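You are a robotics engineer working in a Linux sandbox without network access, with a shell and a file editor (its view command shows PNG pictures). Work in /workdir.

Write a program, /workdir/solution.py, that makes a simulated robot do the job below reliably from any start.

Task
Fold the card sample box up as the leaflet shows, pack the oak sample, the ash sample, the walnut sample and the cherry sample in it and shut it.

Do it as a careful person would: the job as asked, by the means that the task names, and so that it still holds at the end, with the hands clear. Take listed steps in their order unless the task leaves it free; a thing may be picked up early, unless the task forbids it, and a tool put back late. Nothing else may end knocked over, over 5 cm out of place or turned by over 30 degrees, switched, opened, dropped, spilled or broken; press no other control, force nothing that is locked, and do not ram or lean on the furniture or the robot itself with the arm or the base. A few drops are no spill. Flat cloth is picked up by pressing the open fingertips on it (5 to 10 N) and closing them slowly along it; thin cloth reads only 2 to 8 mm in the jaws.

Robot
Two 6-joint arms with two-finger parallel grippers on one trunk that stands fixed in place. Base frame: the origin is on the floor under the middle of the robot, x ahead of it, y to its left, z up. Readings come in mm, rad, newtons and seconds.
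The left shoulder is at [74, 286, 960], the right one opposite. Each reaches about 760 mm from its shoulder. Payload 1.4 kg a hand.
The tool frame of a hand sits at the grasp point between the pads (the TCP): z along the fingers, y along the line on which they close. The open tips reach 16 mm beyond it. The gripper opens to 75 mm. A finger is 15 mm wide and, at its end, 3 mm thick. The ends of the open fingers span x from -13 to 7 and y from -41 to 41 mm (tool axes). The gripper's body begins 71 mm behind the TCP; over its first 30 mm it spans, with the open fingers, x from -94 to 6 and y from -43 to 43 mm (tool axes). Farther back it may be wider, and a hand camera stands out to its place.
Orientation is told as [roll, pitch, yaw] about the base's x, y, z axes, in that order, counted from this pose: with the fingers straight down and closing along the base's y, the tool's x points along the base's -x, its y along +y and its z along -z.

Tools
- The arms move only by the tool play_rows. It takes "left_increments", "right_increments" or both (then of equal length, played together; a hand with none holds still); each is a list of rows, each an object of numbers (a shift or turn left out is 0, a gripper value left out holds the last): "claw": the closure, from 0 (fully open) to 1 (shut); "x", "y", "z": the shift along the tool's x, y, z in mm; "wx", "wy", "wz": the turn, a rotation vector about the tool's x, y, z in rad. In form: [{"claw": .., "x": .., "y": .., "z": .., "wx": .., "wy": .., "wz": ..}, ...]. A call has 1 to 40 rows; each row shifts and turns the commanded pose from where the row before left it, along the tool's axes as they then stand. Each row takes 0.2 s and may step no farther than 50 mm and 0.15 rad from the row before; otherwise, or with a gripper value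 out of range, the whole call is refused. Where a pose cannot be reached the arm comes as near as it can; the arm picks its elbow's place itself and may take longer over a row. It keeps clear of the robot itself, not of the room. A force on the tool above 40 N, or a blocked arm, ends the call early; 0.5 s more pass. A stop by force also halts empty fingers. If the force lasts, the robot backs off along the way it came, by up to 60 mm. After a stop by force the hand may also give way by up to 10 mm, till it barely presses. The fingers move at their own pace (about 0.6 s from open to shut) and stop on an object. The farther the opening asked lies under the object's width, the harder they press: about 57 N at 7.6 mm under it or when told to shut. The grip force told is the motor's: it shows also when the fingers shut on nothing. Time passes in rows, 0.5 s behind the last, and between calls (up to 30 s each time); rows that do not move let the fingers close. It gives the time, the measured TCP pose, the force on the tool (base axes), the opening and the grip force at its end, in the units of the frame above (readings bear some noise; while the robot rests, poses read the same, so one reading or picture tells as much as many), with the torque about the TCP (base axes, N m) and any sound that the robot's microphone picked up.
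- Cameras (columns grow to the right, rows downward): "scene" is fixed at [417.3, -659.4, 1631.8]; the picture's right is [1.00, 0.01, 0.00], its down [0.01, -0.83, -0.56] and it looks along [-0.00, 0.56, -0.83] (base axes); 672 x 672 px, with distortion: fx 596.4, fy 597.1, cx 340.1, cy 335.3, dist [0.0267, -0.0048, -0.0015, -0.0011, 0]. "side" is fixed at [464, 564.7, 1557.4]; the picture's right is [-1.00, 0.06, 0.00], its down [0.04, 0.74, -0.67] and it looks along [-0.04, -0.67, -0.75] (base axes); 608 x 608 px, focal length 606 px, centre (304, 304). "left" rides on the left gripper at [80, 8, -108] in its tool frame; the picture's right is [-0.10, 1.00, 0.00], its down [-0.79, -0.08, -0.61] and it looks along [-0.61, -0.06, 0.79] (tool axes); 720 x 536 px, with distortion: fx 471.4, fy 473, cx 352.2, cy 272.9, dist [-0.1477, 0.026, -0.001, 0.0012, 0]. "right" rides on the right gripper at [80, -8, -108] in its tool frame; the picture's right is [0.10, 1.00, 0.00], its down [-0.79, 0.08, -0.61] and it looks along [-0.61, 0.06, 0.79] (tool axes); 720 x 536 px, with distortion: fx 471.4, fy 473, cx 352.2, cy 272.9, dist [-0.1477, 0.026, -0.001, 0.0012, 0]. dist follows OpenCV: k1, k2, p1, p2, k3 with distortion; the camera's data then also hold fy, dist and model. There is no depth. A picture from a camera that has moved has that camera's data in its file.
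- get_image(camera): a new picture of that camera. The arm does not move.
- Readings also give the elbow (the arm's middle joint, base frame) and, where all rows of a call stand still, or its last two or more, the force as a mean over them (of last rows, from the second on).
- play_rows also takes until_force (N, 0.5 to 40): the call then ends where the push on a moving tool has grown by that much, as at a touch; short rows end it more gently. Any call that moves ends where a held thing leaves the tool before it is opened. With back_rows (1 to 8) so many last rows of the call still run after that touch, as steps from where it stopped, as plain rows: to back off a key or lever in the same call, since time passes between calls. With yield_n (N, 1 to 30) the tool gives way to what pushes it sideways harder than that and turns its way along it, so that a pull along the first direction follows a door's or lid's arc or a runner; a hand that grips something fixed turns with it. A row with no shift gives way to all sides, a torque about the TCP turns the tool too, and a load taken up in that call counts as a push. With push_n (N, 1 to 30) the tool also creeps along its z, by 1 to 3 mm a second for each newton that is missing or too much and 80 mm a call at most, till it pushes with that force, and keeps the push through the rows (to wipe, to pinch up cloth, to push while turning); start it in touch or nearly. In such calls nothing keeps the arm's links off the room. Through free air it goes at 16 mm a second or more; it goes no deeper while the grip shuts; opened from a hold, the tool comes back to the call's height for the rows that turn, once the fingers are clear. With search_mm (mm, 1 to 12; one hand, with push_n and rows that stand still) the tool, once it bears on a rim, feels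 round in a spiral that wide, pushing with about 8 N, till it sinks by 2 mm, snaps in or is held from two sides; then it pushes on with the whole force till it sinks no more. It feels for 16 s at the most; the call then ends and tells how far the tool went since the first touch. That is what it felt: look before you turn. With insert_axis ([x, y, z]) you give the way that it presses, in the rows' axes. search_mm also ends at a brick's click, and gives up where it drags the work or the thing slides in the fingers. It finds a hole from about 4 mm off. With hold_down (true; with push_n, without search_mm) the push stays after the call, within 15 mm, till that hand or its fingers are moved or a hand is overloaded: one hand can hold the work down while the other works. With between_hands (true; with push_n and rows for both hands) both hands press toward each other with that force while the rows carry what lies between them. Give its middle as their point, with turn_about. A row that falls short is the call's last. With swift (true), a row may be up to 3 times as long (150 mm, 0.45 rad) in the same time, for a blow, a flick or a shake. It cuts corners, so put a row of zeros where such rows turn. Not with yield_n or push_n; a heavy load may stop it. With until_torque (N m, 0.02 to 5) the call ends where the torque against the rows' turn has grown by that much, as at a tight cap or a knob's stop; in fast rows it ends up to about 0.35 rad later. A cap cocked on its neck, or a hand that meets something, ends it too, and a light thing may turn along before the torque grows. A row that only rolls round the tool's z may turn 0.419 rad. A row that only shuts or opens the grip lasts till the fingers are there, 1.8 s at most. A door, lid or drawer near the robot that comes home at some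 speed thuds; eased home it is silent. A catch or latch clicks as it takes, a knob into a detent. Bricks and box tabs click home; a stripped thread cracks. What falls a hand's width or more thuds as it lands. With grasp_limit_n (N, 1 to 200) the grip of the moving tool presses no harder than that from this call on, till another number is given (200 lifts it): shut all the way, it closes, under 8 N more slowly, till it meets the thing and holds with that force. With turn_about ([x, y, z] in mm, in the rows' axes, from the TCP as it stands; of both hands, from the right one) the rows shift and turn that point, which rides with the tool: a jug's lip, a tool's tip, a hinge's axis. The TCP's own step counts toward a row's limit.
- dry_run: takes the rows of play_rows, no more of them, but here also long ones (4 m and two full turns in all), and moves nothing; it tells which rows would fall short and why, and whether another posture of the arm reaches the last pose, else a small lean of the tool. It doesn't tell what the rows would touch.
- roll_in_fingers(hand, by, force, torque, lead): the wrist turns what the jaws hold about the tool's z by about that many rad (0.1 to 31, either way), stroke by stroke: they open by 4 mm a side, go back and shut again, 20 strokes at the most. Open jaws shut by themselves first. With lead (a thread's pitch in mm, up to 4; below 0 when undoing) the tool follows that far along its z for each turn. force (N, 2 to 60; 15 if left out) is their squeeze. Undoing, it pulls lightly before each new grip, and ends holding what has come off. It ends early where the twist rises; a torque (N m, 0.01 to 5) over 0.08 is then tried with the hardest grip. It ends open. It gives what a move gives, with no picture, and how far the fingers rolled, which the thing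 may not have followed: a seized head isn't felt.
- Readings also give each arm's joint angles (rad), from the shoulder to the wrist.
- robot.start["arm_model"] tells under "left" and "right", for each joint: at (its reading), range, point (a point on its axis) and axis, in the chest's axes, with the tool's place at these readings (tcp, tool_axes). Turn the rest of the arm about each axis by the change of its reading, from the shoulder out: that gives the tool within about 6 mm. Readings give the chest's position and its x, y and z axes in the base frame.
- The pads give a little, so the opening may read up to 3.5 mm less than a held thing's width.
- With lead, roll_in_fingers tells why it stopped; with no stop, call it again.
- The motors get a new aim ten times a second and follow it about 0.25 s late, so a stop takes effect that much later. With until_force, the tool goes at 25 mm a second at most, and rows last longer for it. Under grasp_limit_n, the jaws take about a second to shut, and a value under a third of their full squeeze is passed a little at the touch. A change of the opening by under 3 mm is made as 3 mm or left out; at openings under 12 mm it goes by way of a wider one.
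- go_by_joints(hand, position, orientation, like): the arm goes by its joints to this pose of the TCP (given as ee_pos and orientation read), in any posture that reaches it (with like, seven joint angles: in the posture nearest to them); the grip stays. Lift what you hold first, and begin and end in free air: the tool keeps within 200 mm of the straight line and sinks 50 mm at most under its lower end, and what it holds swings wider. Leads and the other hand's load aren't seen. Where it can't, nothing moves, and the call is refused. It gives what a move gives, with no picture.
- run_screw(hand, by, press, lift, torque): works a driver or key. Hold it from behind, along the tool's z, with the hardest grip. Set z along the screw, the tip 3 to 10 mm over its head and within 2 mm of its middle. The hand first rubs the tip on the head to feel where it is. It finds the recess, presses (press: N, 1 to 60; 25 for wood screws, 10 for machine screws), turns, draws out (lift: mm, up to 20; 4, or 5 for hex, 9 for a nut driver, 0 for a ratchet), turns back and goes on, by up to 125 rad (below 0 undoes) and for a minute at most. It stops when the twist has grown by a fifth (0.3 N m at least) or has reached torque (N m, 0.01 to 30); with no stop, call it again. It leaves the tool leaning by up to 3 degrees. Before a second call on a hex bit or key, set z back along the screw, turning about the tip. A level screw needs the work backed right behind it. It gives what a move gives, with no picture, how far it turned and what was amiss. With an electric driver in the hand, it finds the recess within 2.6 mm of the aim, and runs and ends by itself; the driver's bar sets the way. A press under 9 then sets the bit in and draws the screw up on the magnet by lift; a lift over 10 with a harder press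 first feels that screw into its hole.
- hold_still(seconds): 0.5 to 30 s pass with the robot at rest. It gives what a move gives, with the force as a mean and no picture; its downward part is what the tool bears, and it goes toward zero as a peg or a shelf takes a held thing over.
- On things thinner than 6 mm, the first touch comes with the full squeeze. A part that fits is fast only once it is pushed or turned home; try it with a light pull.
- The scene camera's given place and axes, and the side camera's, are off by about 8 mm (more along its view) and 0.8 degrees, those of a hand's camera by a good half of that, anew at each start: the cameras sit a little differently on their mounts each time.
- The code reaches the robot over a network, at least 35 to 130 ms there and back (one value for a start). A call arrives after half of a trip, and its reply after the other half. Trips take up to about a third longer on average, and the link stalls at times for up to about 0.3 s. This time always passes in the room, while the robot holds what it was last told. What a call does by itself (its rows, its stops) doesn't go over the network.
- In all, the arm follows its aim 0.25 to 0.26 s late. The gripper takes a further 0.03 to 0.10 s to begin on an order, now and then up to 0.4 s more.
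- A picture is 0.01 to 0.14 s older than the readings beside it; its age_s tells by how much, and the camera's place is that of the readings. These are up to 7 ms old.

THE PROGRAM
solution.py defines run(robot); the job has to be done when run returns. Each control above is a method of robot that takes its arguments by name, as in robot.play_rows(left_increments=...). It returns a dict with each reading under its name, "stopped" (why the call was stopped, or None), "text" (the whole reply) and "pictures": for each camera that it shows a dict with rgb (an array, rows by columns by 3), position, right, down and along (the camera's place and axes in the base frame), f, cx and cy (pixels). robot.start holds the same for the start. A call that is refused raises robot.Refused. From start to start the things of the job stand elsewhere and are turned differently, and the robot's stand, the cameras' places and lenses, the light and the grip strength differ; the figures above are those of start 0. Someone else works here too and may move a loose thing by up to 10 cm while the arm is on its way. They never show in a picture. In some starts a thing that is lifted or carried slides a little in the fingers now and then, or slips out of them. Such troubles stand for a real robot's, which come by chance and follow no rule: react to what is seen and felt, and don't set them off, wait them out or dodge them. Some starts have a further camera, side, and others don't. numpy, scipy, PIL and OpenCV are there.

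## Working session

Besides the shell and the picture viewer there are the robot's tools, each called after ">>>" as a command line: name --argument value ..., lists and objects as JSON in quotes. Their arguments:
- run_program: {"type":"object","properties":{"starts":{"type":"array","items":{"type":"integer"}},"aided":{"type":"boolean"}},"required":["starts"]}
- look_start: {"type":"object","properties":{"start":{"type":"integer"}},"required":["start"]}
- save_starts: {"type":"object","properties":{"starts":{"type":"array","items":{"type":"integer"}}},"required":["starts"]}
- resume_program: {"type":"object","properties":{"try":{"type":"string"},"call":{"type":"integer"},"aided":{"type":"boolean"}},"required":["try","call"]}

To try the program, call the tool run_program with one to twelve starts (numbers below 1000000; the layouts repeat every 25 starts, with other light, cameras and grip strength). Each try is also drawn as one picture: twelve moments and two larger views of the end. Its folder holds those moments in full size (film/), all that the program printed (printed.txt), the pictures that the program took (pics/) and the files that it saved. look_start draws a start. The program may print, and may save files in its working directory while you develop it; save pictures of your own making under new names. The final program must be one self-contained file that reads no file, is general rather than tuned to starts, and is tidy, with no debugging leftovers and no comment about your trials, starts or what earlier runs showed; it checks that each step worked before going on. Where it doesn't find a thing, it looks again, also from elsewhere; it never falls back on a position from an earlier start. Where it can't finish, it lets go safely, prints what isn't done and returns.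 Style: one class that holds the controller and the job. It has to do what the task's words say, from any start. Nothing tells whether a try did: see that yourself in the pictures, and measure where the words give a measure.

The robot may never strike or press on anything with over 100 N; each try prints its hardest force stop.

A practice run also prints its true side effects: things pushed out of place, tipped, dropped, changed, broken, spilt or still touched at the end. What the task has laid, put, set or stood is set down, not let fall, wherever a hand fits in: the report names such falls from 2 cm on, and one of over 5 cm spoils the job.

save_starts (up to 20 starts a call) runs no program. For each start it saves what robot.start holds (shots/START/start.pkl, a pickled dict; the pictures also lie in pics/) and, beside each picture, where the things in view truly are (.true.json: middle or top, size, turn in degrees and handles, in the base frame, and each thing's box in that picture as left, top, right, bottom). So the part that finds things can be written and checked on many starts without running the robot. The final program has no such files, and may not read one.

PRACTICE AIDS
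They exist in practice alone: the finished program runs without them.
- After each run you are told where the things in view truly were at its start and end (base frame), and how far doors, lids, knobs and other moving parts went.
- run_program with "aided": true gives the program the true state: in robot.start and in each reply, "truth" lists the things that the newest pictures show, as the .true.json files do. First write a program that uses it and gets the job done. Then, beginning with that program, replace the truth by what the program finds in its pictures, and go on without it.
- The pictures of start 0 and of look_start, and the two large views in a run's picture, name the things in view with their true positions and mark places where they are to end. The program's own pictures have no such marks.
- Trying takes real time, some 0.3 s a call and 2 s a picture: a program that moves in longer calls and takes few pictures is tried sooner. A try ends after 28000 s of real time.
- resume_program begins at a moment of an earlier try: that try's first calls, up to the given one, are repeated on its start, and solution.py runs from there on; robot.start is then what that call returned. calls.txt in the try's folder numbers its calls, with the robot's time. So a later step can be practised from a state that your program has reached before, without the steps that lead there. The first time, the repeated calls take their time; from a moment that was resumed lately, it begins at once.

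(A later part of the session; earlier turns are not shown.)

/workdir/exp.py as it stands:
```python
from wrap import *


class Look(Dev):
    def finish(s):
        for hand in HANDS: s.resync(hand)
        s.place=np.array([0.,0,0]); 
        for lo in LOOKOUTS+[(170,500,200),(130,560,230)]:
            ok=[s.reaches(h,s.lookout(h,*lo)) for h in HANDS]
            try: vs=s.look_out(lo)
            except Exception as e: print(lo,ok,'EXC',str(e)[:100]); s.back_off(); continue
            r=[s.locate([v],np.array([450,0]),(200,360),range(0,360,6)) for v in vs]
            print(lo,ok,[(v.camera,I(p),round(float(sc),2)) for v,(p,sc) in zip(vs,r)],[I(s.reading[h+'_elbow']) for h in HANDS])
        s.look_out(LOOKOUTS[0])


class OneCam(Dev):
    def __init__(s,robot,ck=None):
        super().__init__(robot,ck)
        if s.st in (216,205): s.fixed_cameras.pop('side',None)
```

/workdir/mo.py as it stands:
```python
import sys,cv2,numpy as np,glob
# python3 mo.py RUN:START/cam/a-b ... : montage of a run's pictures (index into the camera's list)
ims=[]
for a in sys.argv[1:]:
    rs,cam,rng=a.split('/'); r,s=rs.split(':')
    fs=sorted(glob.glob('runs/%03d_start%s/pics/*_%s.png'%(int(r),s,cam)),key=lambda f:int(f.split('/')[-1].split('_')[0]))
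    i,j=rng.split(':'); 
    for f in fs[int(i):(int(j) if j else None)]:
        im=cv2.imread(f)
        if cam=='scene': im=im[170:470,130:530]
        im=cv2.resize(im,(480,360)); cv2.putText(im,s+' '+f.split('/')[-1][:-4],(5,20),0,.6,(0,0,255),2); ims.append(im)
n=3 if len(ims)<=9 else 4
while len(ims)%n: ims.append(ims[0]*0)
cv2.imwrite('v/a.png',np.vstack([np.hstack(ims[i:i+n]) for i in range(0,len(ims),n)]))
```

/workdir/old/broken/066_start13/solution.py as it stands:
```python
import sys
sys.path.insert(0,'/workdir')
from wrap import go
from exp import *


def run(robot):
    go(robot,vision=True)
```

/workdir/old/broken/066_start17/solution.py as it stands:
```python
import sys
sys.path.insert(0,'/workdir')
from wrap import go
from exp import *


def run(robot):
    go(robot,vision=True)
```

View /workdir/v/a.png

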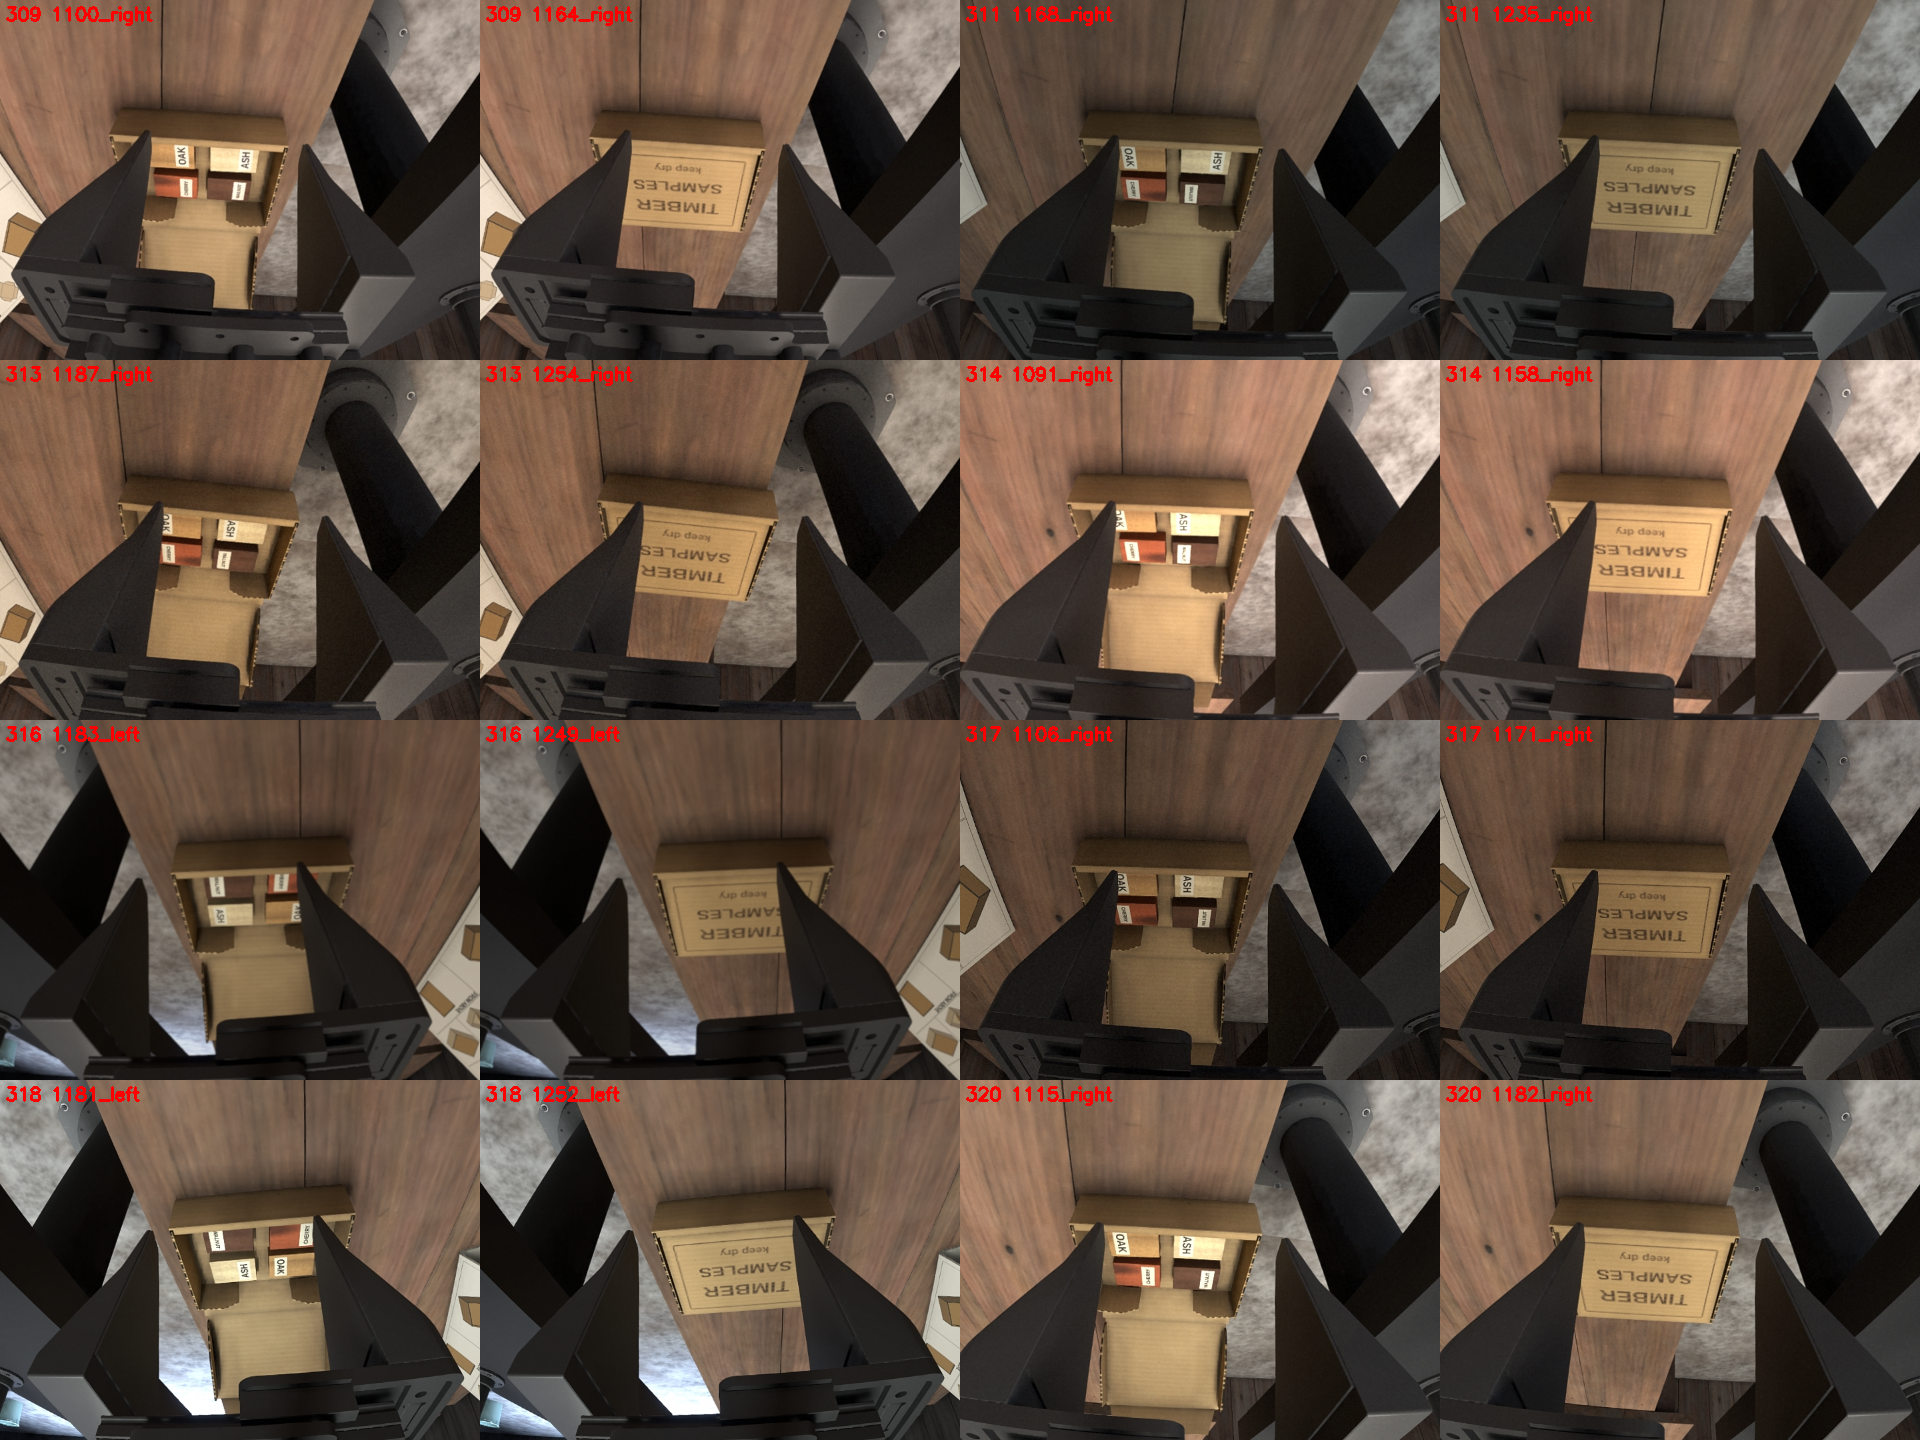

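>>> run_program --starts '[421,424,404,408,400,406,412,419]'

```text
start 421: the program ran to its end; ended at 1921 s after 1163 calls; force stops 0; side effects: none; picture: runs/078_start421/film.png
truly, at the start (base frame, mm): card sample box middle [503.0, -29.0, 741.0], turned -24.0 degrees; oak sample middle [608.0, -420.0, 748.0], turned 26.0 degrees; card sample box inside top [504.0, -28.0, 743.0], turned -24.0 degrees; ash sample middle [369.0, -435.0, 748.0], turned -142.0 degrees; walnut sample middle [322.0, 283.0, 748.0], turned 95.0 degrees; cherry sample middle [390.0, 383.0, 748.0], turned -57.0 degrees; card sample box inner wall middle [440.0, -171.0, 741.0], turned to 0.0 degrees (shut 90.0, open 0.0); card sample box wall top middle [451.0, -146.0, 741.0], turned to -0.0 degrees (shut 90.0, open 0.0); card sample box left front ear middle [356.0, -75.0, 741.0], turned to -0.0 degrees (shut 90.0, open 0.0); card sample box front wall middle [462.0, -121.0, 741.0], turned to -0.0 degrees (shut 90.0, open 0.0); card sample box left back ear middle [439.0, 110.0, 741.0], turned to 0.0 degrees (shut 90.0, open 0.0); card sample box left side middle [397.0, 18.0, 741.0], turned to 0.0 degrees (shut 90.0, open 0.0); card sample box left lid wing middle [488.0, 196.0, 741.0], turned to 0.0 degrees (shut 90.0, open 0.0); card sample box right front ear middle [567.0, -170.0, 741.0], turned to -0.0 degrees (shut 90.0, open 0.0); card sample box back wall middle [544.0, 63.0, 741.0], turned to -0.0 degrees (shut 90.0, open 0.0); card sample box lid middle [583.0, 150.0, 741.0], turned to 0.0 degrees (shut 90.0, open 0.0)
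truly, at the end (base frame, mm): card sample box middle [391.0, -104.0, 741.0], turned 3.0 degrees; card sample box wall top middle [395.0, -177.0, 790.0], turned to 88.0 degrees (shut 90.0, open 0.0); card sample box front wall middle [395.0, -181.0, 766.0], turned to 89.4 degrees (shut 90.0, open 0.0); card sample box inner wall middle [394.0, -174.0, 766.0], turned to 91.2 degrees (shut 90.0, open 0.0); card sample box lid middle [390.0, -97.0, 786.0], turned to 94.8 degrees (shut 90.0, open 0.0); card sample box back wall middle [386.0, -26.0, 766.0], turned to 87.5 degrees (shut 90.0, open 0.0); card sample box left side middle [299.0, -109.0, 766.0], turned to 89.7 degrees (shut 90.0, open 0.0); card sample box left lid wing middle [305.0, -104.0, 768.0], turned to 94.6 degrees (shut 90.0, open 0.0); card sample box right lid wing middle [475.0, -94.0, 768.0], turned to 95.9 degrees (shut 90.0, open 0.0); card sample box right side middle [482.0, -99.0, 766.0], turned to 89.7 degrees (shut 90.0, open 0.0); sample box leaflet middle [789.0, -132.0, 873.0], turned -97.0 degrees
truly, parts that move: card sample box inner wall turns from 90 (shut) to 0 (open) degrees: 0 at the start, 0 to 128.1 on the way, 91.2 at the end; card sample box wall top turns from 90 (shut) to 0 (open) degrees: -0 at the start, -0.5 to 89.3 on the way, 88 at the end; card sample box left front ear turns from 90 (shut) to 0 (open) degrees: -0 at the start, -38.5 to 158.4 on the way, 89.6 at the end; card sample box front wall turns from 90 (shut) to 0 (open) degrees: -0 at the start, -0.1 to 90.6 on the way, 89.4 at the end; card sample box left back ear turns from 90 (shut) to 0 (open) degrees: 0 at the start, -38.5 to 160.3 on the way, 89.4 at the end; card sample box left side turns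 from 90 (shut) to 0 (open) degrees: 0 at the start, 0 to 149.7 on the way, 89.7 at the end; card sample box left lid wing turns from 90 (shut) to 0 (open) degrees: 0 at the start, 0 to 168.2 on the way, 94.6 at the end; card sample box right front ear turns from 90 (shut) to 0 (open) degrees: -0 at the start, -16.1 to 162 on the way, 89.6 at the end
The box is folded, packed and shut.

start 424: the program ran to its end; ended at 1789 s after 1123 calls; force stops 0; side effects: none; picture: runs/078_start424/film.png
truly, at the start (base frame, mm): card sample box middle [420.0, -10.0, 741.0], turned 9.0 degrees; oak sample middle [431.0, -473.0, 748.0], turned -111.0 degrees; card sample box inside top [420.0, -8.0, 743.0], turned 9.0 degrees; ash sample middle [632.0, -460.0, 748.0], turned -154.0 degrees; walnut sample middle [376.0, 373.0, 748.0], turned -165.0 degrees; cherry sample middle [461.0, 467.0, 748.0], turned 67.0 degrees; card sample box left back ear middle [290.0, 70.0, 741.0], turned to 0.0 degrees (shut 90.0, open 0.0); card sample box left lid wing middle [284.0, 170.0, 741.0], turned to 0.0 degrees (shut 90.0, open 0.0); card sample box left side middle [306.0, -29.0, 741.0], turned to 0.0 degrees (shut 90.0, open 0.0); card sample box back wall middle [404.0, 90.0, 741.0], turned to -0.0 degrees (shut 90.0, open 0.0); card sample box lid middle [388.0, 184.0, 741.0], turned to 0.0 degrees (shut 90.0, open 0.0); card sample box left front ear middle [323.0, -130.0, 741.0], turned to -0.0 degrees (shut 90.0, open 0.0); card sample box lid flap middle [374.0, 274.0, 741.0], turned to 0.0 degrees (shut 90.0, open 0.0); card sample box front wall middle [437.0, -109.0, 741.0], turned to -0.0 degrees (shut 90.0, open 0.0); card sample box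 right back ear middle [518.0, 108.0, 741.0], turned to 0.0 degrees (shut 90.0, open 0.0); card sample box right lid wing middle [492.0, 204.0, 741.0], turned to 0.0 degrees (shut 90.0, open 0.0)
truly, at the end (base frame, mm): card sample box middle [394.0, -105.0, 741.0], turned 5.0 degrees; card sample box wall top middle [400.0, -179.0, 790.0], turned to 88.1 degrees (shut 90.0, open 0.0); card sample box front wall middle [400.0, -182.0, 766.0], turned to 89.4 degrees (shut 90.0, open 0.0); card sample box inner wall middle [399.0, -175.0, 766.0], turned to 91.0 degrees (shut 90.0, open 0.0); card sample box lid middle [393.0, -98.0, 786.0], turned to 95.1 degrees (shut 90.0, open 0.0); card sample box left side middle [302.0, -113.0, 766.0], turned to 89.7 degrees (shut 90.0, open 0.0); card sample box left lid wing middle [308.0, -108.0, 768.0], turned to 93.7 degrees (shut 90.0, open 0.0); card sample box back wall middle [387.0, -28.0, 766.0], turned to 87.5 degrees (shut 90.0, open 0.0); card sample box right side middle [485.0, -98.0, 766.0], turned to 89.7 degrees (shut 90.0, open 0.0); sample box leaflet middle [769.0, 53.0, 873.0], turned -88.0 degrees
truly, parts that move: card sample box left back ear turns from 90 (shut) to 0 (open) degrees: 0 at the start, -23.7 to 155.9 on the way, 89.5 at the end; card sample box left lid wing turns from 90 (shut) to 0 (open) degrees: 0 at the start, 0 to 168.9 on the way, 93.7 at the end; card sample box left side turns from 90 (shut) to 0 (open) degrees: 0 at the start, 0 to 145 on the way, 89.7 at the end; card sample box back wall turns from 90 (shut) to 0 (open) degrees: -0 at the start, -0.1 to 90.5 on the way, 87.5 at the end; card sample box lid turns from 90 (shut) to 0 (open) degrees: 0 at the start, -0.2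 to 95.1 on the way, 95.1 at the end; card sample box left front ear turns from 90 (shut) to 0 (open) degrees: -0 at the start, -23.8 to 161.2 on the way, 89.6 at the end; card sample box lid flap turns from 90 (shut) to 0 (open) degrees: 0 at the start, 0 to 112.1 on the way, 84.6 at the end; card sample box front wall turns from 90 (shut) to 0 (open) degrees: -0 at the start, -0.1 to 90.6 on the way, 89.4 at the end
The box is folded, packed and shut.

start 404: the program ran to its end; ended at 1934 s after 1179 calls; force stops 0; side effects: none; picture: runs/078_start404/film.png
truly, at the start (base frame, mm): card sample box middle [487.0, 102.0, 741.0], turned 168.0 degrees; oak sample middle [598.0, -271.0, 748.0], turned 45.0 degrees; card sample box inside top [486.0, 100.0, 743.0], turned 168.0 degrees; ash sample middle [300.0, -210.0, 748.0], turned 28.0 degrees; walnut sample middle [392.0, 334.0, 748.0], turned 158.0 degrees; cherry sample middle [515.0, 566.0, 748.0], turned -171.0 degrees; card sample box right lid wing middle [342.0, -71.0, 741.0], turned to 0.0 degrees (shut 90.0, open 0.0); card sample box right front ear middle [395.0, 226.0, 741.0], turned to -0.0 degrees (shut 90.0, open 0.0); card sample box right back ear middle [353.0, 28.0, 741.0], turned to 0.0 degrees (shut 90.0, open 0.0); card sample box right side middle [373.0, 126.0, 741.0], turned to 0.0 degrees (shut 90.0, open 0.0); card sample box lid middle [445.0, -90.0, 741.0], turned to 0.0 degrees (shut 90.0, open 0.0); card sample box front wall middle [508.0, 200.0, 741.0], turned to -0.0 degrees (shut 90.0, open 0.0); card sample box lid flap middle [426.0, -179.0, 741.0], turned to 0.0 degrees (shut 90.0, open 0.0); card sample box wall top middle [513.0, 227.0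, 741.0], turned to -0.0 degrees (shut 90.0, open 0.0); card sample box back wall middle [465.0, 3.0, 741.0], turned to -0.0 degrees (shut 90.0, open 0.0); card sample box inner wall middle [519.0, 253.0, 741.0], turned to 0.0 degrees (shut 90.0, open 0.0)
truly, at the end (base frame, mm): card sample box middle [396.0, 114.0, 741.0], turned 173.0 degrees; card sample box wall top middle [404.0, 187.0, 790.0], turned to 87.8 degrees (shut 90.0, open 0.0); card sample box front wall middle [405.0, 190.0, 766.0], turned to 89.4 degrees (shut 90.0, open 0.0); card sample box inner wall middle [404.0, 183.0, 766.0], turned to 91.3 degrees (shut 90.0, open 0.0); card sample box lid flap middle [403.0, 179.0, 765.0], turned to 85.2 degrees (shut 90.0, open 0.0); card sample box lid middle [395.0, 107.0, 787.0], turned to 94.4 degrees (shut 90.0, open 0.0); card sample box right lid wing middle [311.0, 119.0, 769.0], turned to 95.4 degrees (shut 90.0, open 0.0); card sample box right side middle [305.0, 125.0, 766.0], turned to 89.7 degrees (shut 90.0, open 0.0); card sample box left lid wing middle [480.0, 100.0, 769.0], turned to 96.5 degrees (shut 90.0, open 0.0); card sample box back wall middle [387.0, 37.0, 766.0], turned to 87.5 degrees (shut 90.0, open 0.0); card sample box left side middle [487.0, 104.0, 766.0], turned to 89.7 degrees (shut 90.0, open 0.0)
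truly, parts that move: card sample box right lid wing turns from 90 (shut) to 0 (open) degrees: 0 at the start, 0 to 167.7 on the way, 95.4 at the end; card sample box right front ear turns from 90 (shut) to 0 (open) degrees: -0 at the start, -22.6 to 161 on the way, 89.6 at the end; card sample box right back ear turns from 90 (shut) to 0 (open) degrees: 0 at the start, -22.5 to 155.9 on the way, 89.4 at the end; card sample box right side turns from 90 (shut) to 0 (open) degrees: 0 at the start, 0 to 144.7 on the way, 89.7 at the end; card sample box lid turns from 90 (shut) to 0 (open) degrees: 0 at the start, -0.1 to 94.9 on the way, 94.4 at the end; card sample box front wall turns from 90 (shut) to 0 (open) degrees: -0 at the start, -0.1 to 90.6 on the way, 89.4 at the end; card sample box lid flap turns from 90 (shut) to 0 (open) degrees: 0 at the start, 0 to 118 on the way, 85.2 at the end; card sample box wall top turns from 90 (shut) to 0 (open) degrees: -0 at the start, -0.5 to 88.9 on the way, 87.8 at the end
The box is folded, packed and shut.

start 408: the program ran to its end; ended at 1967 s after 1236 calls; force stops 0; side effects: none; picture: runs/078_start408/film.png
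truly, at the start (base frame, mm): card sample box middle [514.0, 74.0, 741.0], turned 151.0 degrees; oak sample middle [516.0, -287.0, 748.0], turned -34.0 degrees; card sample box inside top [513.0, 72.0, 743.0], turned 151.0 degrees; ash sample middle [433.0, -335.0, 748.0], turned -87.0 degrees; walnut sample middle [417.0, 335.0, 748.0], turned -153.0 degrees; cherry sample middle [633.0, 371.0, 748.0], turned 82.0 degrees; card sample box right lid wing middle [326.0, -51.0, 741.0], turned to 0.0 degrees (shut 90.0, open 0.0); card sample box lid flap middle [376.0, -178.0, 741.0], turned to 0.0 degrees (shut 90.0, open 0.0); card sample box lid middle [420.0, -98.0, 741.0], turned to 0.0 degrees (shut 90.0, open 0.0); card sample box right side middle [413.0, 129.0, 741.0], turned to 0.0 degrees (shut 90.0, open 0.0); card sample box right back ear middle [365.0, 41.0, 741.0], turned to 0.0 degrees (shut 90.0, open 0.0); card sample box back wall middle [466.0, -15.0, 741.0], turned to -0.0 degrees (shut 90.0, open 0.0); card sample box right front ear middle [462.0, 219.0, 741.0], turned to -0.0 degrees (shut 90.0, open 0.0); card sample box left lid wing middle [511.0, -152.0, 741.0], turned to 0.0 degrees (shut 90.0, open 0.0); card sample box left back ear middle [567.0, -69.0, 741.0], turned to 0.0 degrees (shut 90.0, open 0.0); card sample box front wall middle [562.0, 162.0, 741.0], turned to -0.0 degrees (shut 90.0, open 0.0)
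truly, at the end (base frame, mm): card sample box middle [393.0, 109.0, 741.0], turned 177.0 degrees; card sample box wall top middle [397.0, 183.0, 790.0], turned to 86.8 degrees (shut 90.0, open 0.0); card sample box front wall middle [397.0, 186.0, 766.0], turned to 89.4 degrees (shut 90.0, open 0.0); card sample box inner wall middle [397.0, 179.0, 766.0], turned to 92.4 degrees (shut 90.0, open 0.0); card sample box lid middle [392.0, 102.0, 786.0], turned to 95.1 degrees (shut 90.0, open 0.0); card sample box right side middle [301.0, 115.0, 766.0], turned to 89.7 degrees (shut 90.0, open 0.0); card sample box right lid wing middle [307.0, 110.0, 768.0], turned to 94.1 degrees (shut 90.0, open 0.0); card sample box left side middle [484.0, 104.0, 766.0], turned to 89.7 degrees (shut 90.0, open 0.0); card sample box back wall middle [388.0, 32.0, 766.0], turned to 87.5 degrees (shut 90.0, open 0.0)
truly, parts that move: card sample box right lid wing turns from 90 (shut) to 0 (open) degrees: 0 at the start, 0 to 169.1 on the way, 94.1 at the end; card sample box lid flap turns from 90 (shut) to 0 (open) degrees: 0 at the start, 0 to 110.3 on the way, 84.6 at the end; card sample box lid turns from 90 (shut) to 0 (open) degrees: 0 at the start, -0.2 to 95.1 on the way, 95.1 at the end; card sample box right side turns from 90 (shut) to 0 (open) degrees: 0 at the start, 0 to 149.9 on the way, 89.7 at the end; card sample box right back ear turns from 90 (shut) to 0 (open) degrees: 0 at the start, -39 to 158.3 on the way, 89.4 at the end; card sample box back wall turns from 90 (shut) to 0 (open) degrees: -0 at the start, -0.1 to 90.5 on the way, 87.5 at the end; card sample box right front ear turns from 90 (shut) to 0 (open) degrees: -0 at the start, -39.1 to 161.8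 on the way, 89.6 at the end; card sample box left lid wing turns from 90 (shut) to 0 (open) degrees: 0 at the start, 0 to 169.6 on the way, 91.2 at the end
The box is folded, packed and shut.

start 400: the program ran to its end; ended at 1992 s after 1253 calls; force stops 0; side effects: none; picture: runs/078_start400/film.png
truly, at the start (base frame, mm): card sample box middle [395.0, -117.0, 741.0], turned -24.0 degrees; oak sample middle [530.0, -312.0, 748.0], turned 42.0 degrees; card sample box inside top [396.0, -116.0, 743.0], turned -24.0 degrees; ash sample middle [514.0, -468.0, 748.0], turned -172.0 degrees; walnut sample middle [365.0, 234.0, 748.0], turned -86.0 degrees; cherry sample middle [460.0, 254.0, 748.0], turned -89.0 degrees; card sample box left back ear middle [329.0, 21.0, 741.0], turned to 0.0 degrees (shut 90.0, open 0.0); card sample box wall top middle [343.0, -235.0, 741.0], turned to -0.0 degrees (shut 90.0, open 0.0); card sample box inner wall middle [332.0, -259.0, 741.0], turned to 0.0 degrees (shut 90.0, open 0.0); card sample box front wall middle [354.0, -210.0, 741.0], turned to -0.0 degrees (shut 90.0, open 0.0); card sample box left side middle [289.0, -71.0, 741.0], turned to 0.0 degrees (shut 90.0, open 0.0); card sample box left lid wing middle [379.0, 108.0, 741.0], turned to 0.0 degrees (shut 90.0, open 0.0); card sample box left front ear middle [248.0, -165.0, 741.0], turned to -0.0 degrees (shut 90.0, open 0.0); card sample box back wall middle [435.0, -25.0, 741.0], turned to -0.0 degrees (shut 90.0, open 0.0); card sample box right front ear middle [459.0, -258.0, 741.0], turned to -0.0 degrees (shut 90.0, open 0.0); card sample box lid middle [474.0, 62.0, 741.0], turned to 0.0 degrees (shut 90.0, open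 0.0)
truly, at the end (base frame, mm): card sample box middle [398.0, -108.0, 741.0], turned 4.0 degrees; card sample box wall top middle [404.0, -182.0, 790.0], turned to 87.7 degrees (shut 90.0, open 0.0); card sample box front wall middle [404.0, -185.0, 766.0], turned to 89.4 degrees (shut 90.0, open 0.0); card sample box inner wall middle [403.0, -178.0, 766.0], turned to 91.5 degrees (shut 90.0, open 0.0); card sample box lid middle [398.0, -101.0, 786.0], turned to 95.0 degrees (shut 90.0, open 0.0); card sample box left side middle [307.0, -115.0, 766.0], turned to 89.7 degrees (shut 90.0, open 0.0); card sample box left lid wing middle [313.0, -110.0, 768.0], turned to 94.2 degrees (shut 90.0, open 0.0); card sample box back wall middle [393.0, -31.0, 766.0], turned to 87.6 degrees (shut 90.0, open 0.0); card sample box right lid wing middle [483.0, -98.0, 768.0], turned to 96.4 degrees (shut 90.0, open 0.0); card sample box right side middle [490.0, -102.0, 766.0], turned to 89.7 degrees (shut 90.0, open 0.0)
truly, parts that move: card sample box left back ear turns from 90 (shut) to 0 (open) degrees: 0 at the start, -27.7 to 157.5 on the way, 89.5 at the end; card sample box wall top turns from 90 (shut) to 0 (open) degrees: -0 at the start, -0.5 to 88.8 on the way, 87.7 at the end; card sample box inner wall turns from 90 (shut) to 0 (open) degrees: 0 at the start, 0 to 127.9 on the way, 91.5 at the end; card sample box front wall turns from 90 (shut) to 0 (open) degrees: -0 at the start, -0.1 to 90.6 on the way, 89.4 at the end; card sample box left side turns from 90 (shut) to 0 (open) degrees: 0 at the start, 0 to 146.5 on the way, 89.7 at the end; card sample box left lid wing turns from 90 (shut) to 0 (open) degrees: 0 at the start, 0 to 168.6 on the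 way, 94.2 at the end; card sample box left front ear turns from 90 (shut) to 0 (open) degrees: -0 at the start, -27.7 to 161.1 on the way, 89.6 at the end; card sample box back wall turns from 90 (shut) to 0 (open) degrees: -0 at the start, -0.1 to 90.5 on the way, 87.6 at the end
The box is folded, packed and shut.

start 406: the program ran to its end; ended at 1787 s after 1099 calls; force stops 0; side effects: none; picture: runs/078_start406/film.png
truly, at the start (base frame, mm): card sample box middle [391.0, -31.0, 741.0], turned -6.0 degrees; oak sample middle [589.0, -332.0, 748.0], turned 140.0 degrees; card sample box inside top [391.0, -29.0, 743.0], turned -6.0 degrees; ash sample middle [398.0, -295.0, 748.0], turned 46.0 degrees; walnut sample middle [460.0, 360.0, 748.0], turned 170.0 degrees; cherry sample middle [354.0, 374.0, 748.0], turned -96.0 degrees; card sample box lid middle [412.0, 165.0, 741.0], turned to 0.0 degrees (shut 90.0, open 0.0); card sample box left front ear middle [265.0, -120.0, 741.0], turned to -0.0 degrees (shut 90.0, open 0.0); card sample box left lid wing middle [307.0, 179.0, 741.0], turned to 0.0 degrees (shut 90.0, open 0.0); card sample box front wall middle [380.0, -131.0, 741.0], turned to -0.0 degrees (shut 90.0, open 0.0); card sample box wall top middle [377.0, -158.0, 741.0], turned to -0.0 degrees (shut 90.0, open 0.0); card sample box left side middle [276.0, -18.0, 741.0], turned to 0.0 degrees (shut 90.0, open 0.0); card sample box inner wall middle [375.0, -185.0, 741.0], turned to 0.0 degrees (shut 90.0, open 0.0); card sample box lid flap middle [421.0, 255.0, 741.0], turned to 0.0 degrees (shut 90.0, open 0.0); card sample box back wall middle [401.0, 70.0, 741.0], turned to -0.0 degrees (shut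 90.0, open 0.0); card sample box left back ear middle [287.0, 81.0, 741.0], turned to 0.0 degrees (shut 90.0, open 0.0)
truly, at the end (base frame, mm): card sample box middle [390.0, -94.0, 741.0], turned 4.0 degrees; card sample box wall top middle [395.0, -167.0, 790.0], turned to 88.6 degrees (shut 90.0, open 0.0); card sample box front wall middle [396.0, -170.0, 766.0], turned to 89.4 degrees (shut 90.0, open 0.0); card sample box inner wall middle [395.0, -163.0, 766.0], turned to 90.5 degrees (shut 90.0, open 0.0); card sample box lid flap middle [395.0, -159.0, 763.0], turned to 84.6 degrees (shut 90.0, open 0.0); card sample box lid middle [390.0, -87.0, 786.0], turned to 95.1 degrees (shut 90.0, open 0.0); card sample box back wall middle [385.0, -16.0, 766.0], turned to 87.6 degrees (shut 90.0, open 0.0); card sample box left side middle [299.0, -100.0, 766.0], turned to 89.7 degrees (shut 90.0, open 0.0); card sample box left lid wing middle [304.0, -95.0, 768.0], turned to 93.5 degrees (shut 90.0, open 0.0); card sample box right lid wing middle [475.0, -83.0, 768.0], turned to 94.4 degrees (shut 90.0, open 0.0); card sample box right side middle [482.0, -87.0, 766.0], turned to 89.7 degrees (shut 90.0, open 0.0); sample box leaflet middle [670.0, -51.0, 873.0], turned -82.0 degrees
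truly, parts that move: card sample box lid turns from 90 (shut) to 0 (open) degrees: 0 at the start, -0.2 to 95.1 on the way, 95.1 at the end; card sample box left front ear turns from 90 (shut) to 0 (open) degrees: -0 at the start, -32 to 159.9 on the way, 89.6 at the end; card sample box left lid wing turns from 90 (shut) to 0 (open) degrees: 0 at the start, 0 to 167.3 on the way, 93.5 at the end; card sample box front wall turns from 90 (shut) to 0 (open) degrees: -0 at the start, -0.1 to 90.7 on the way, 89.4 at the end; card sample box wall top turns from 90 (shut) to 0 (open) degrees: -0 at the start, -0.5 to 89.8 on the way, 88.6 at the end; card sample box left side turns from 90 (shut) to 0 (open) degrees: 0 at the start, 0 to 148 on the way, 89.7 at the end; card sample box inner wall turns from 90 (shut) to 0 (open) degrees: 0 at the start, 0 to 128 on the way, 90.5 at the end; card sample box lid flap turns from 90 (shut) to 0 (open) degrees: 0 at the start, 0 to 113.9 on the way, 84.6 at the end
The box is folded, packed and shut.

start 412: the program ran to its end; ended at 1874 s after 1137 calls; force stops 0; side effects: none; picture: runs/078_start412/film.png
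truly, at the start (base frame, mm): card sample box middle [445.0, -132.0, 741.0], turned 14.0 degrees; oak sample middle [467.0, -399.0, 748.0], turned -169.0 degrees; card sample box inside top [445.0, -130.0, 743.0], turned 14.0 degrees; ash sample middle [367.0, -400.0, 748.0], turned 130.0 degrees; walnut sample middle [411.0, 349.0, 748.0], turned 45.0 degrees; cherry sample middle [485.0, 234.0, 748.0], turned 20.0 degrees; card sample box left side middle [333.0, -160.0, 741.0], turned to 0.0 degrees (shut 90.0, open 0.0); card sample box left front ear middle [358.0, -259.0, 741.0], turned to -0.0 degrees (shut 90.0, open 0.0); card sample box front wall middle [470.0, -229.0, 741.0], turned to -0.0 degrees (shut 90.0, open 0.0); card sample box left back ear middle [308.0, -63.0, 741.0], turned to 0.0 degrees (shut 90.0, open 0.0); card sample box wall top middle [477.0, -256.0, 741.0], turned to -0.0 degrees (shut 90.0, open 0.0); card sample box inner wall middle [483.0, -282.0, 741.0], turned to 0.0 degrees (shut 90.0, open 0.0); card sample box back wall middle [420.0, -34.0, 741.0], turned to -0.0 degrees (shut 90.0, open 0.0); card sample box left lid wing middle [294.0, 36.0, 741.0], turned to 0.0 degrees (shut 90.0, open 0.0); card sample box right side middle [557.0, -103.0, 741.0], turned to 0.0 degrees (shut 90.0, open 0.0); card sample box right front ear middle [582.0, -202.0, 741.0], turned to -0.0 degrees (shut 90.0, open 0.0)
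truly, at the end (base frame, mm): card sample box middle [397.0, -105.0, 741.0], turned 3.0 degrees; card sample box inside top [396.0, -104.0, 743.0], turned 3.0 degrees; card sample box wall top middle [400.0, -179.0, 790.0], turned to 88.7 degrees (shut 90.0, open 0.0); card sample box front wall middle [400.0, -182.0, 766.0], turned to 89.4 degrees (shut 90.0, open 0.0); card sample box inner wall middle [400.0, -175.0, 766.0], turned to 90.4 degrees (shut 90.0, open 0.0); card sample box lid middle [396.0, -98.0, 786.0], turned to 95.1 degrees (shut 90.0, open 0.0); card sample box left side middle [305.0, -110.0, 766.0], turned to 89.7 degrees (shut 90.0, open 0.0); card sample box left lid wing middle [311.0, -105.0, 768.0], turned to 94.2 degrees (shut 90.0, open 0.0); card sample box back wall middle [393.0, -28.0, 766.0], turned to 87.5 degrees (shut 90.0, open 0.0); card sample box right lid wing middle [481.0, -96.0, 768.0], turned to 95.4 degrees (shut 90.0, open 0.0); card sample box right side middle [488.0, -101.0, 766.0], turned to 89.7 degrees (shut 90.0, open 0.0); card sample box right back ear middle [457.0, -29.0, 766.0], turned to 89.4 degrees (shut 90.0, open 0.0); sample box leaflet middle [750.0, -22.0, 873.0], turned -97.0 degrees
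truly, parts that move: card sample box left side turns from 90 (shut) to 0 (open) degrees: 0 at the start, 0 to 141.4 on the way, 89.7 at the end; card sample box left front ear turns from 90 (shut) to 0 (open) degrees: -0 at the start, -13.9 to 162.3 on the way, 89.6 at the end; card sample box front wall turns from 90 (shut) to 0 (open) degrees: -0 at the start, -0.1 to 90.7 on the way, 89.4 at the end; card sample box left back ear turns from 90 (shut) to 0 (open) degrees: 0 at the start, -13.9 to 155.7 on the way, 89.4 at the end; card sample box wall top turns from 90 (shut) to 0 (open) degrees: -0 at the start, -0.5 to 89.7 on the way, 88.7 at the end; card sample box inner wall turns from 90 (shut) to 0 (open) degrees: 0 at the start, 0 to 126.7 on the way, 90.4 at the end; card sample box back wall turns from 90 (shut) to 0 (open) degrees: -0 at the start, -0.1 to 90.5 on the way, 87.5 at the end; card sample box left lid wing turns from 90 (shut) to 0 (open) degrees: 0 at the start, 0 to 169.9 on the way, 94.2 at the end
The box is folded, packed and shut.

start 419: the program ran to its end; ended at 1751 s after 1114 calls; force stops 0; side effects: none; picture: runs/078_start419/film.png
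truly, at the start (base frame, mm): card sample box middle [355.0, -59.0, 741.0], turned -26.0 degrees; oak sample middle [487.0, -287.0, 748.0], turned -78.0 degrees; card sample box inside top [355.0, -57.0, 743.0], turned -26.0 degrees; ash sample middle [403.0, -425.0, 748.0], turned 176.0 degrees; walnut sample middle [336.0, 339.0, 748.0], turned -70.0 degrees; cherry sample middle [584.0, 232.0, 748.0], turned 18.0 degrees; card sample box left back ear middle [296.0, 82.0, 741.0], turned to 0.0 degrees (shut 90.0, open 0.0); card sample box left side middle [251.0, -7.0, 741.0], turned to 0.0 degrees (shut 90.0, open 0.0); card sample box back wall middle [400.0, 31.0, 741.0], turned to -0.0 degrees (shut 90.0, open 0.0); card sample box left lid wing middle [349.0, 166.0, 741.0], turned to 0.0 degrees (shut 90.0, open 0.0); card sample box left front ear middle [206.0, -99.0, 741.0], turned to -0.0 degrees (shut 90.0, open 0.0); card sample box lid middle [442.0, 117.0, 741.0], turned to 0.0 degrees (shut 90.0, open 0.0); card sample box front wall middle [310.0, -149.0, 741.0], turned to -0.0 degrees (shut 90.0, open 0.0); card sample box wall top middle [298.0, -174.0, 741.0], turned to -0.0 degrees (shut 90.0, open 0.0); card sample box right back ear middle [503.0, -21.0, 741.0], turned to 0.0 degrees (shut 90.0, open 0.0); card sample box inner wall middle [286.0, -198.0, 741.0], turned to 0.0 degrees (shut 90.0, open 0.0)
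truly, at the end (base frame, mm): card sample box middle [388.0, -99.0, 741.0], turned 3.0 degrees; card sample box wall top middle [392.0, -172.0, 790.0], turned to 87.7 degrees (shut 90.0, open 0.0); card sample box front wall middle [393.0, -175.0, 766.0], turned to 89.4 degrees (shut 90.0, open 0.0); card sample box inner wall middle [392.0, -168.0, 766.0], turned to 91.5 degrees (shut 90.0, open 0.0); card sample box lid middle [388.0, -92.0, 787.0], turned to 94.8 degrees (shut 90.0, open 0.0); card sample box back wall middle [384.0, -21.0, 766.0], turned to 87.5 degrees (shut 90.0, open 0.0); card sample box left side middle [297.0, -104.0, 766.0], turned to 89.7 degrees (shut 90.0, open 0.0); card sample box left lid wing middle [302.0, -99.0, 768.0], turned to 93.5 degrees (shut 90.0, open 0.0); card sample box right lid wing middle [474.0, -89.0, 768.0], turned to 93.8 degrees (shut 90.0, open 0.0); card sample box right side middle [480.0, -94.0, 766.0], turned to 89.7 degrees (shut 90.0, open 0.0); sample box leaflet middle [694.0, -89.0, 873.0], turned -101.0 degrees
truly, parts that move: card sample box left back ear turns from 90 (shut) to 0 (open) degrees: 0 at the start, -44.9 to 162.7 on the way, 89.4 at the end; card sample box left side turns from 90 (shut) to 0 (open) degrees: 0 at the start, 0 to 151.5 on the way, 89.7 at the end; card sample box back wall turns from 90 (shut) to 0 (open) degrees: -0 at the start, -0.1 to 90.5 on the way, 87.5 at the end; card sample box left lid wing turns from 90 (shut) to 0 (open) degrees: 0 at the start, 0 to 168.7 on the way, 93.5 at the end; card sample box left front ear turns from 90 (shut) to 0 (open) degrees: -0 at the start, -44.9 to 157 on the way, 89.6 at the end; card sample box lid turns from 90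 (shut) to 0 (open) degrees: 0 at the start, -0.1 to 94.9 on the way, 94.8 at the end; card sample box front wall turns from 90 (shut) to 0 (open) degrees: -0 at the start, -0.1 to 90.6 on the way, 89.4 at the end; card sample box wall top turns from 90 (shut) to 0 (open) degrees: -0 at the start, -0.6 to 88.9 on the way, 87.7 at the end
The box is folded, packed and shut.
```

```bash
cd /workdir && grep -H . runs/078_start*/printed.txt; python3 mo.py 78:421/right/-2: 78:424/right/-2: 78:404/left/-2: 78:408/left/-2: 78:400/right/-2: 78:406/right/-2: 78:412/right/-2: 78:419/right/-2:; cmp solution.py final_077.py && wc solution.py; grep -n -i -E "truth|open\(|pickle|imwrite|start [0-9]|TODO|debug|trial" solution.py
```

```text
runs/078_start400/printed.txt:The box is folded, packed and shut.
runs/078_start404/printed.txt:The box is folded, packed and shut.
runs/078_start406/printed.txt:The box is folded, packed and shut.
runs/078_start408/printed.txt:The box is folded, packed and shut.
runs/078_start412/printed.txt:The box is folded, packed and shut.
runs/078_start419/printed.txt:The box is folded, packed and shut.
runs/078_start421/printed.txt:The box is folded, packed and shut.
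runs/078_start424/printed.txt:The box is folded, packed and shut.
 1698 10875 91467 solution.py
```

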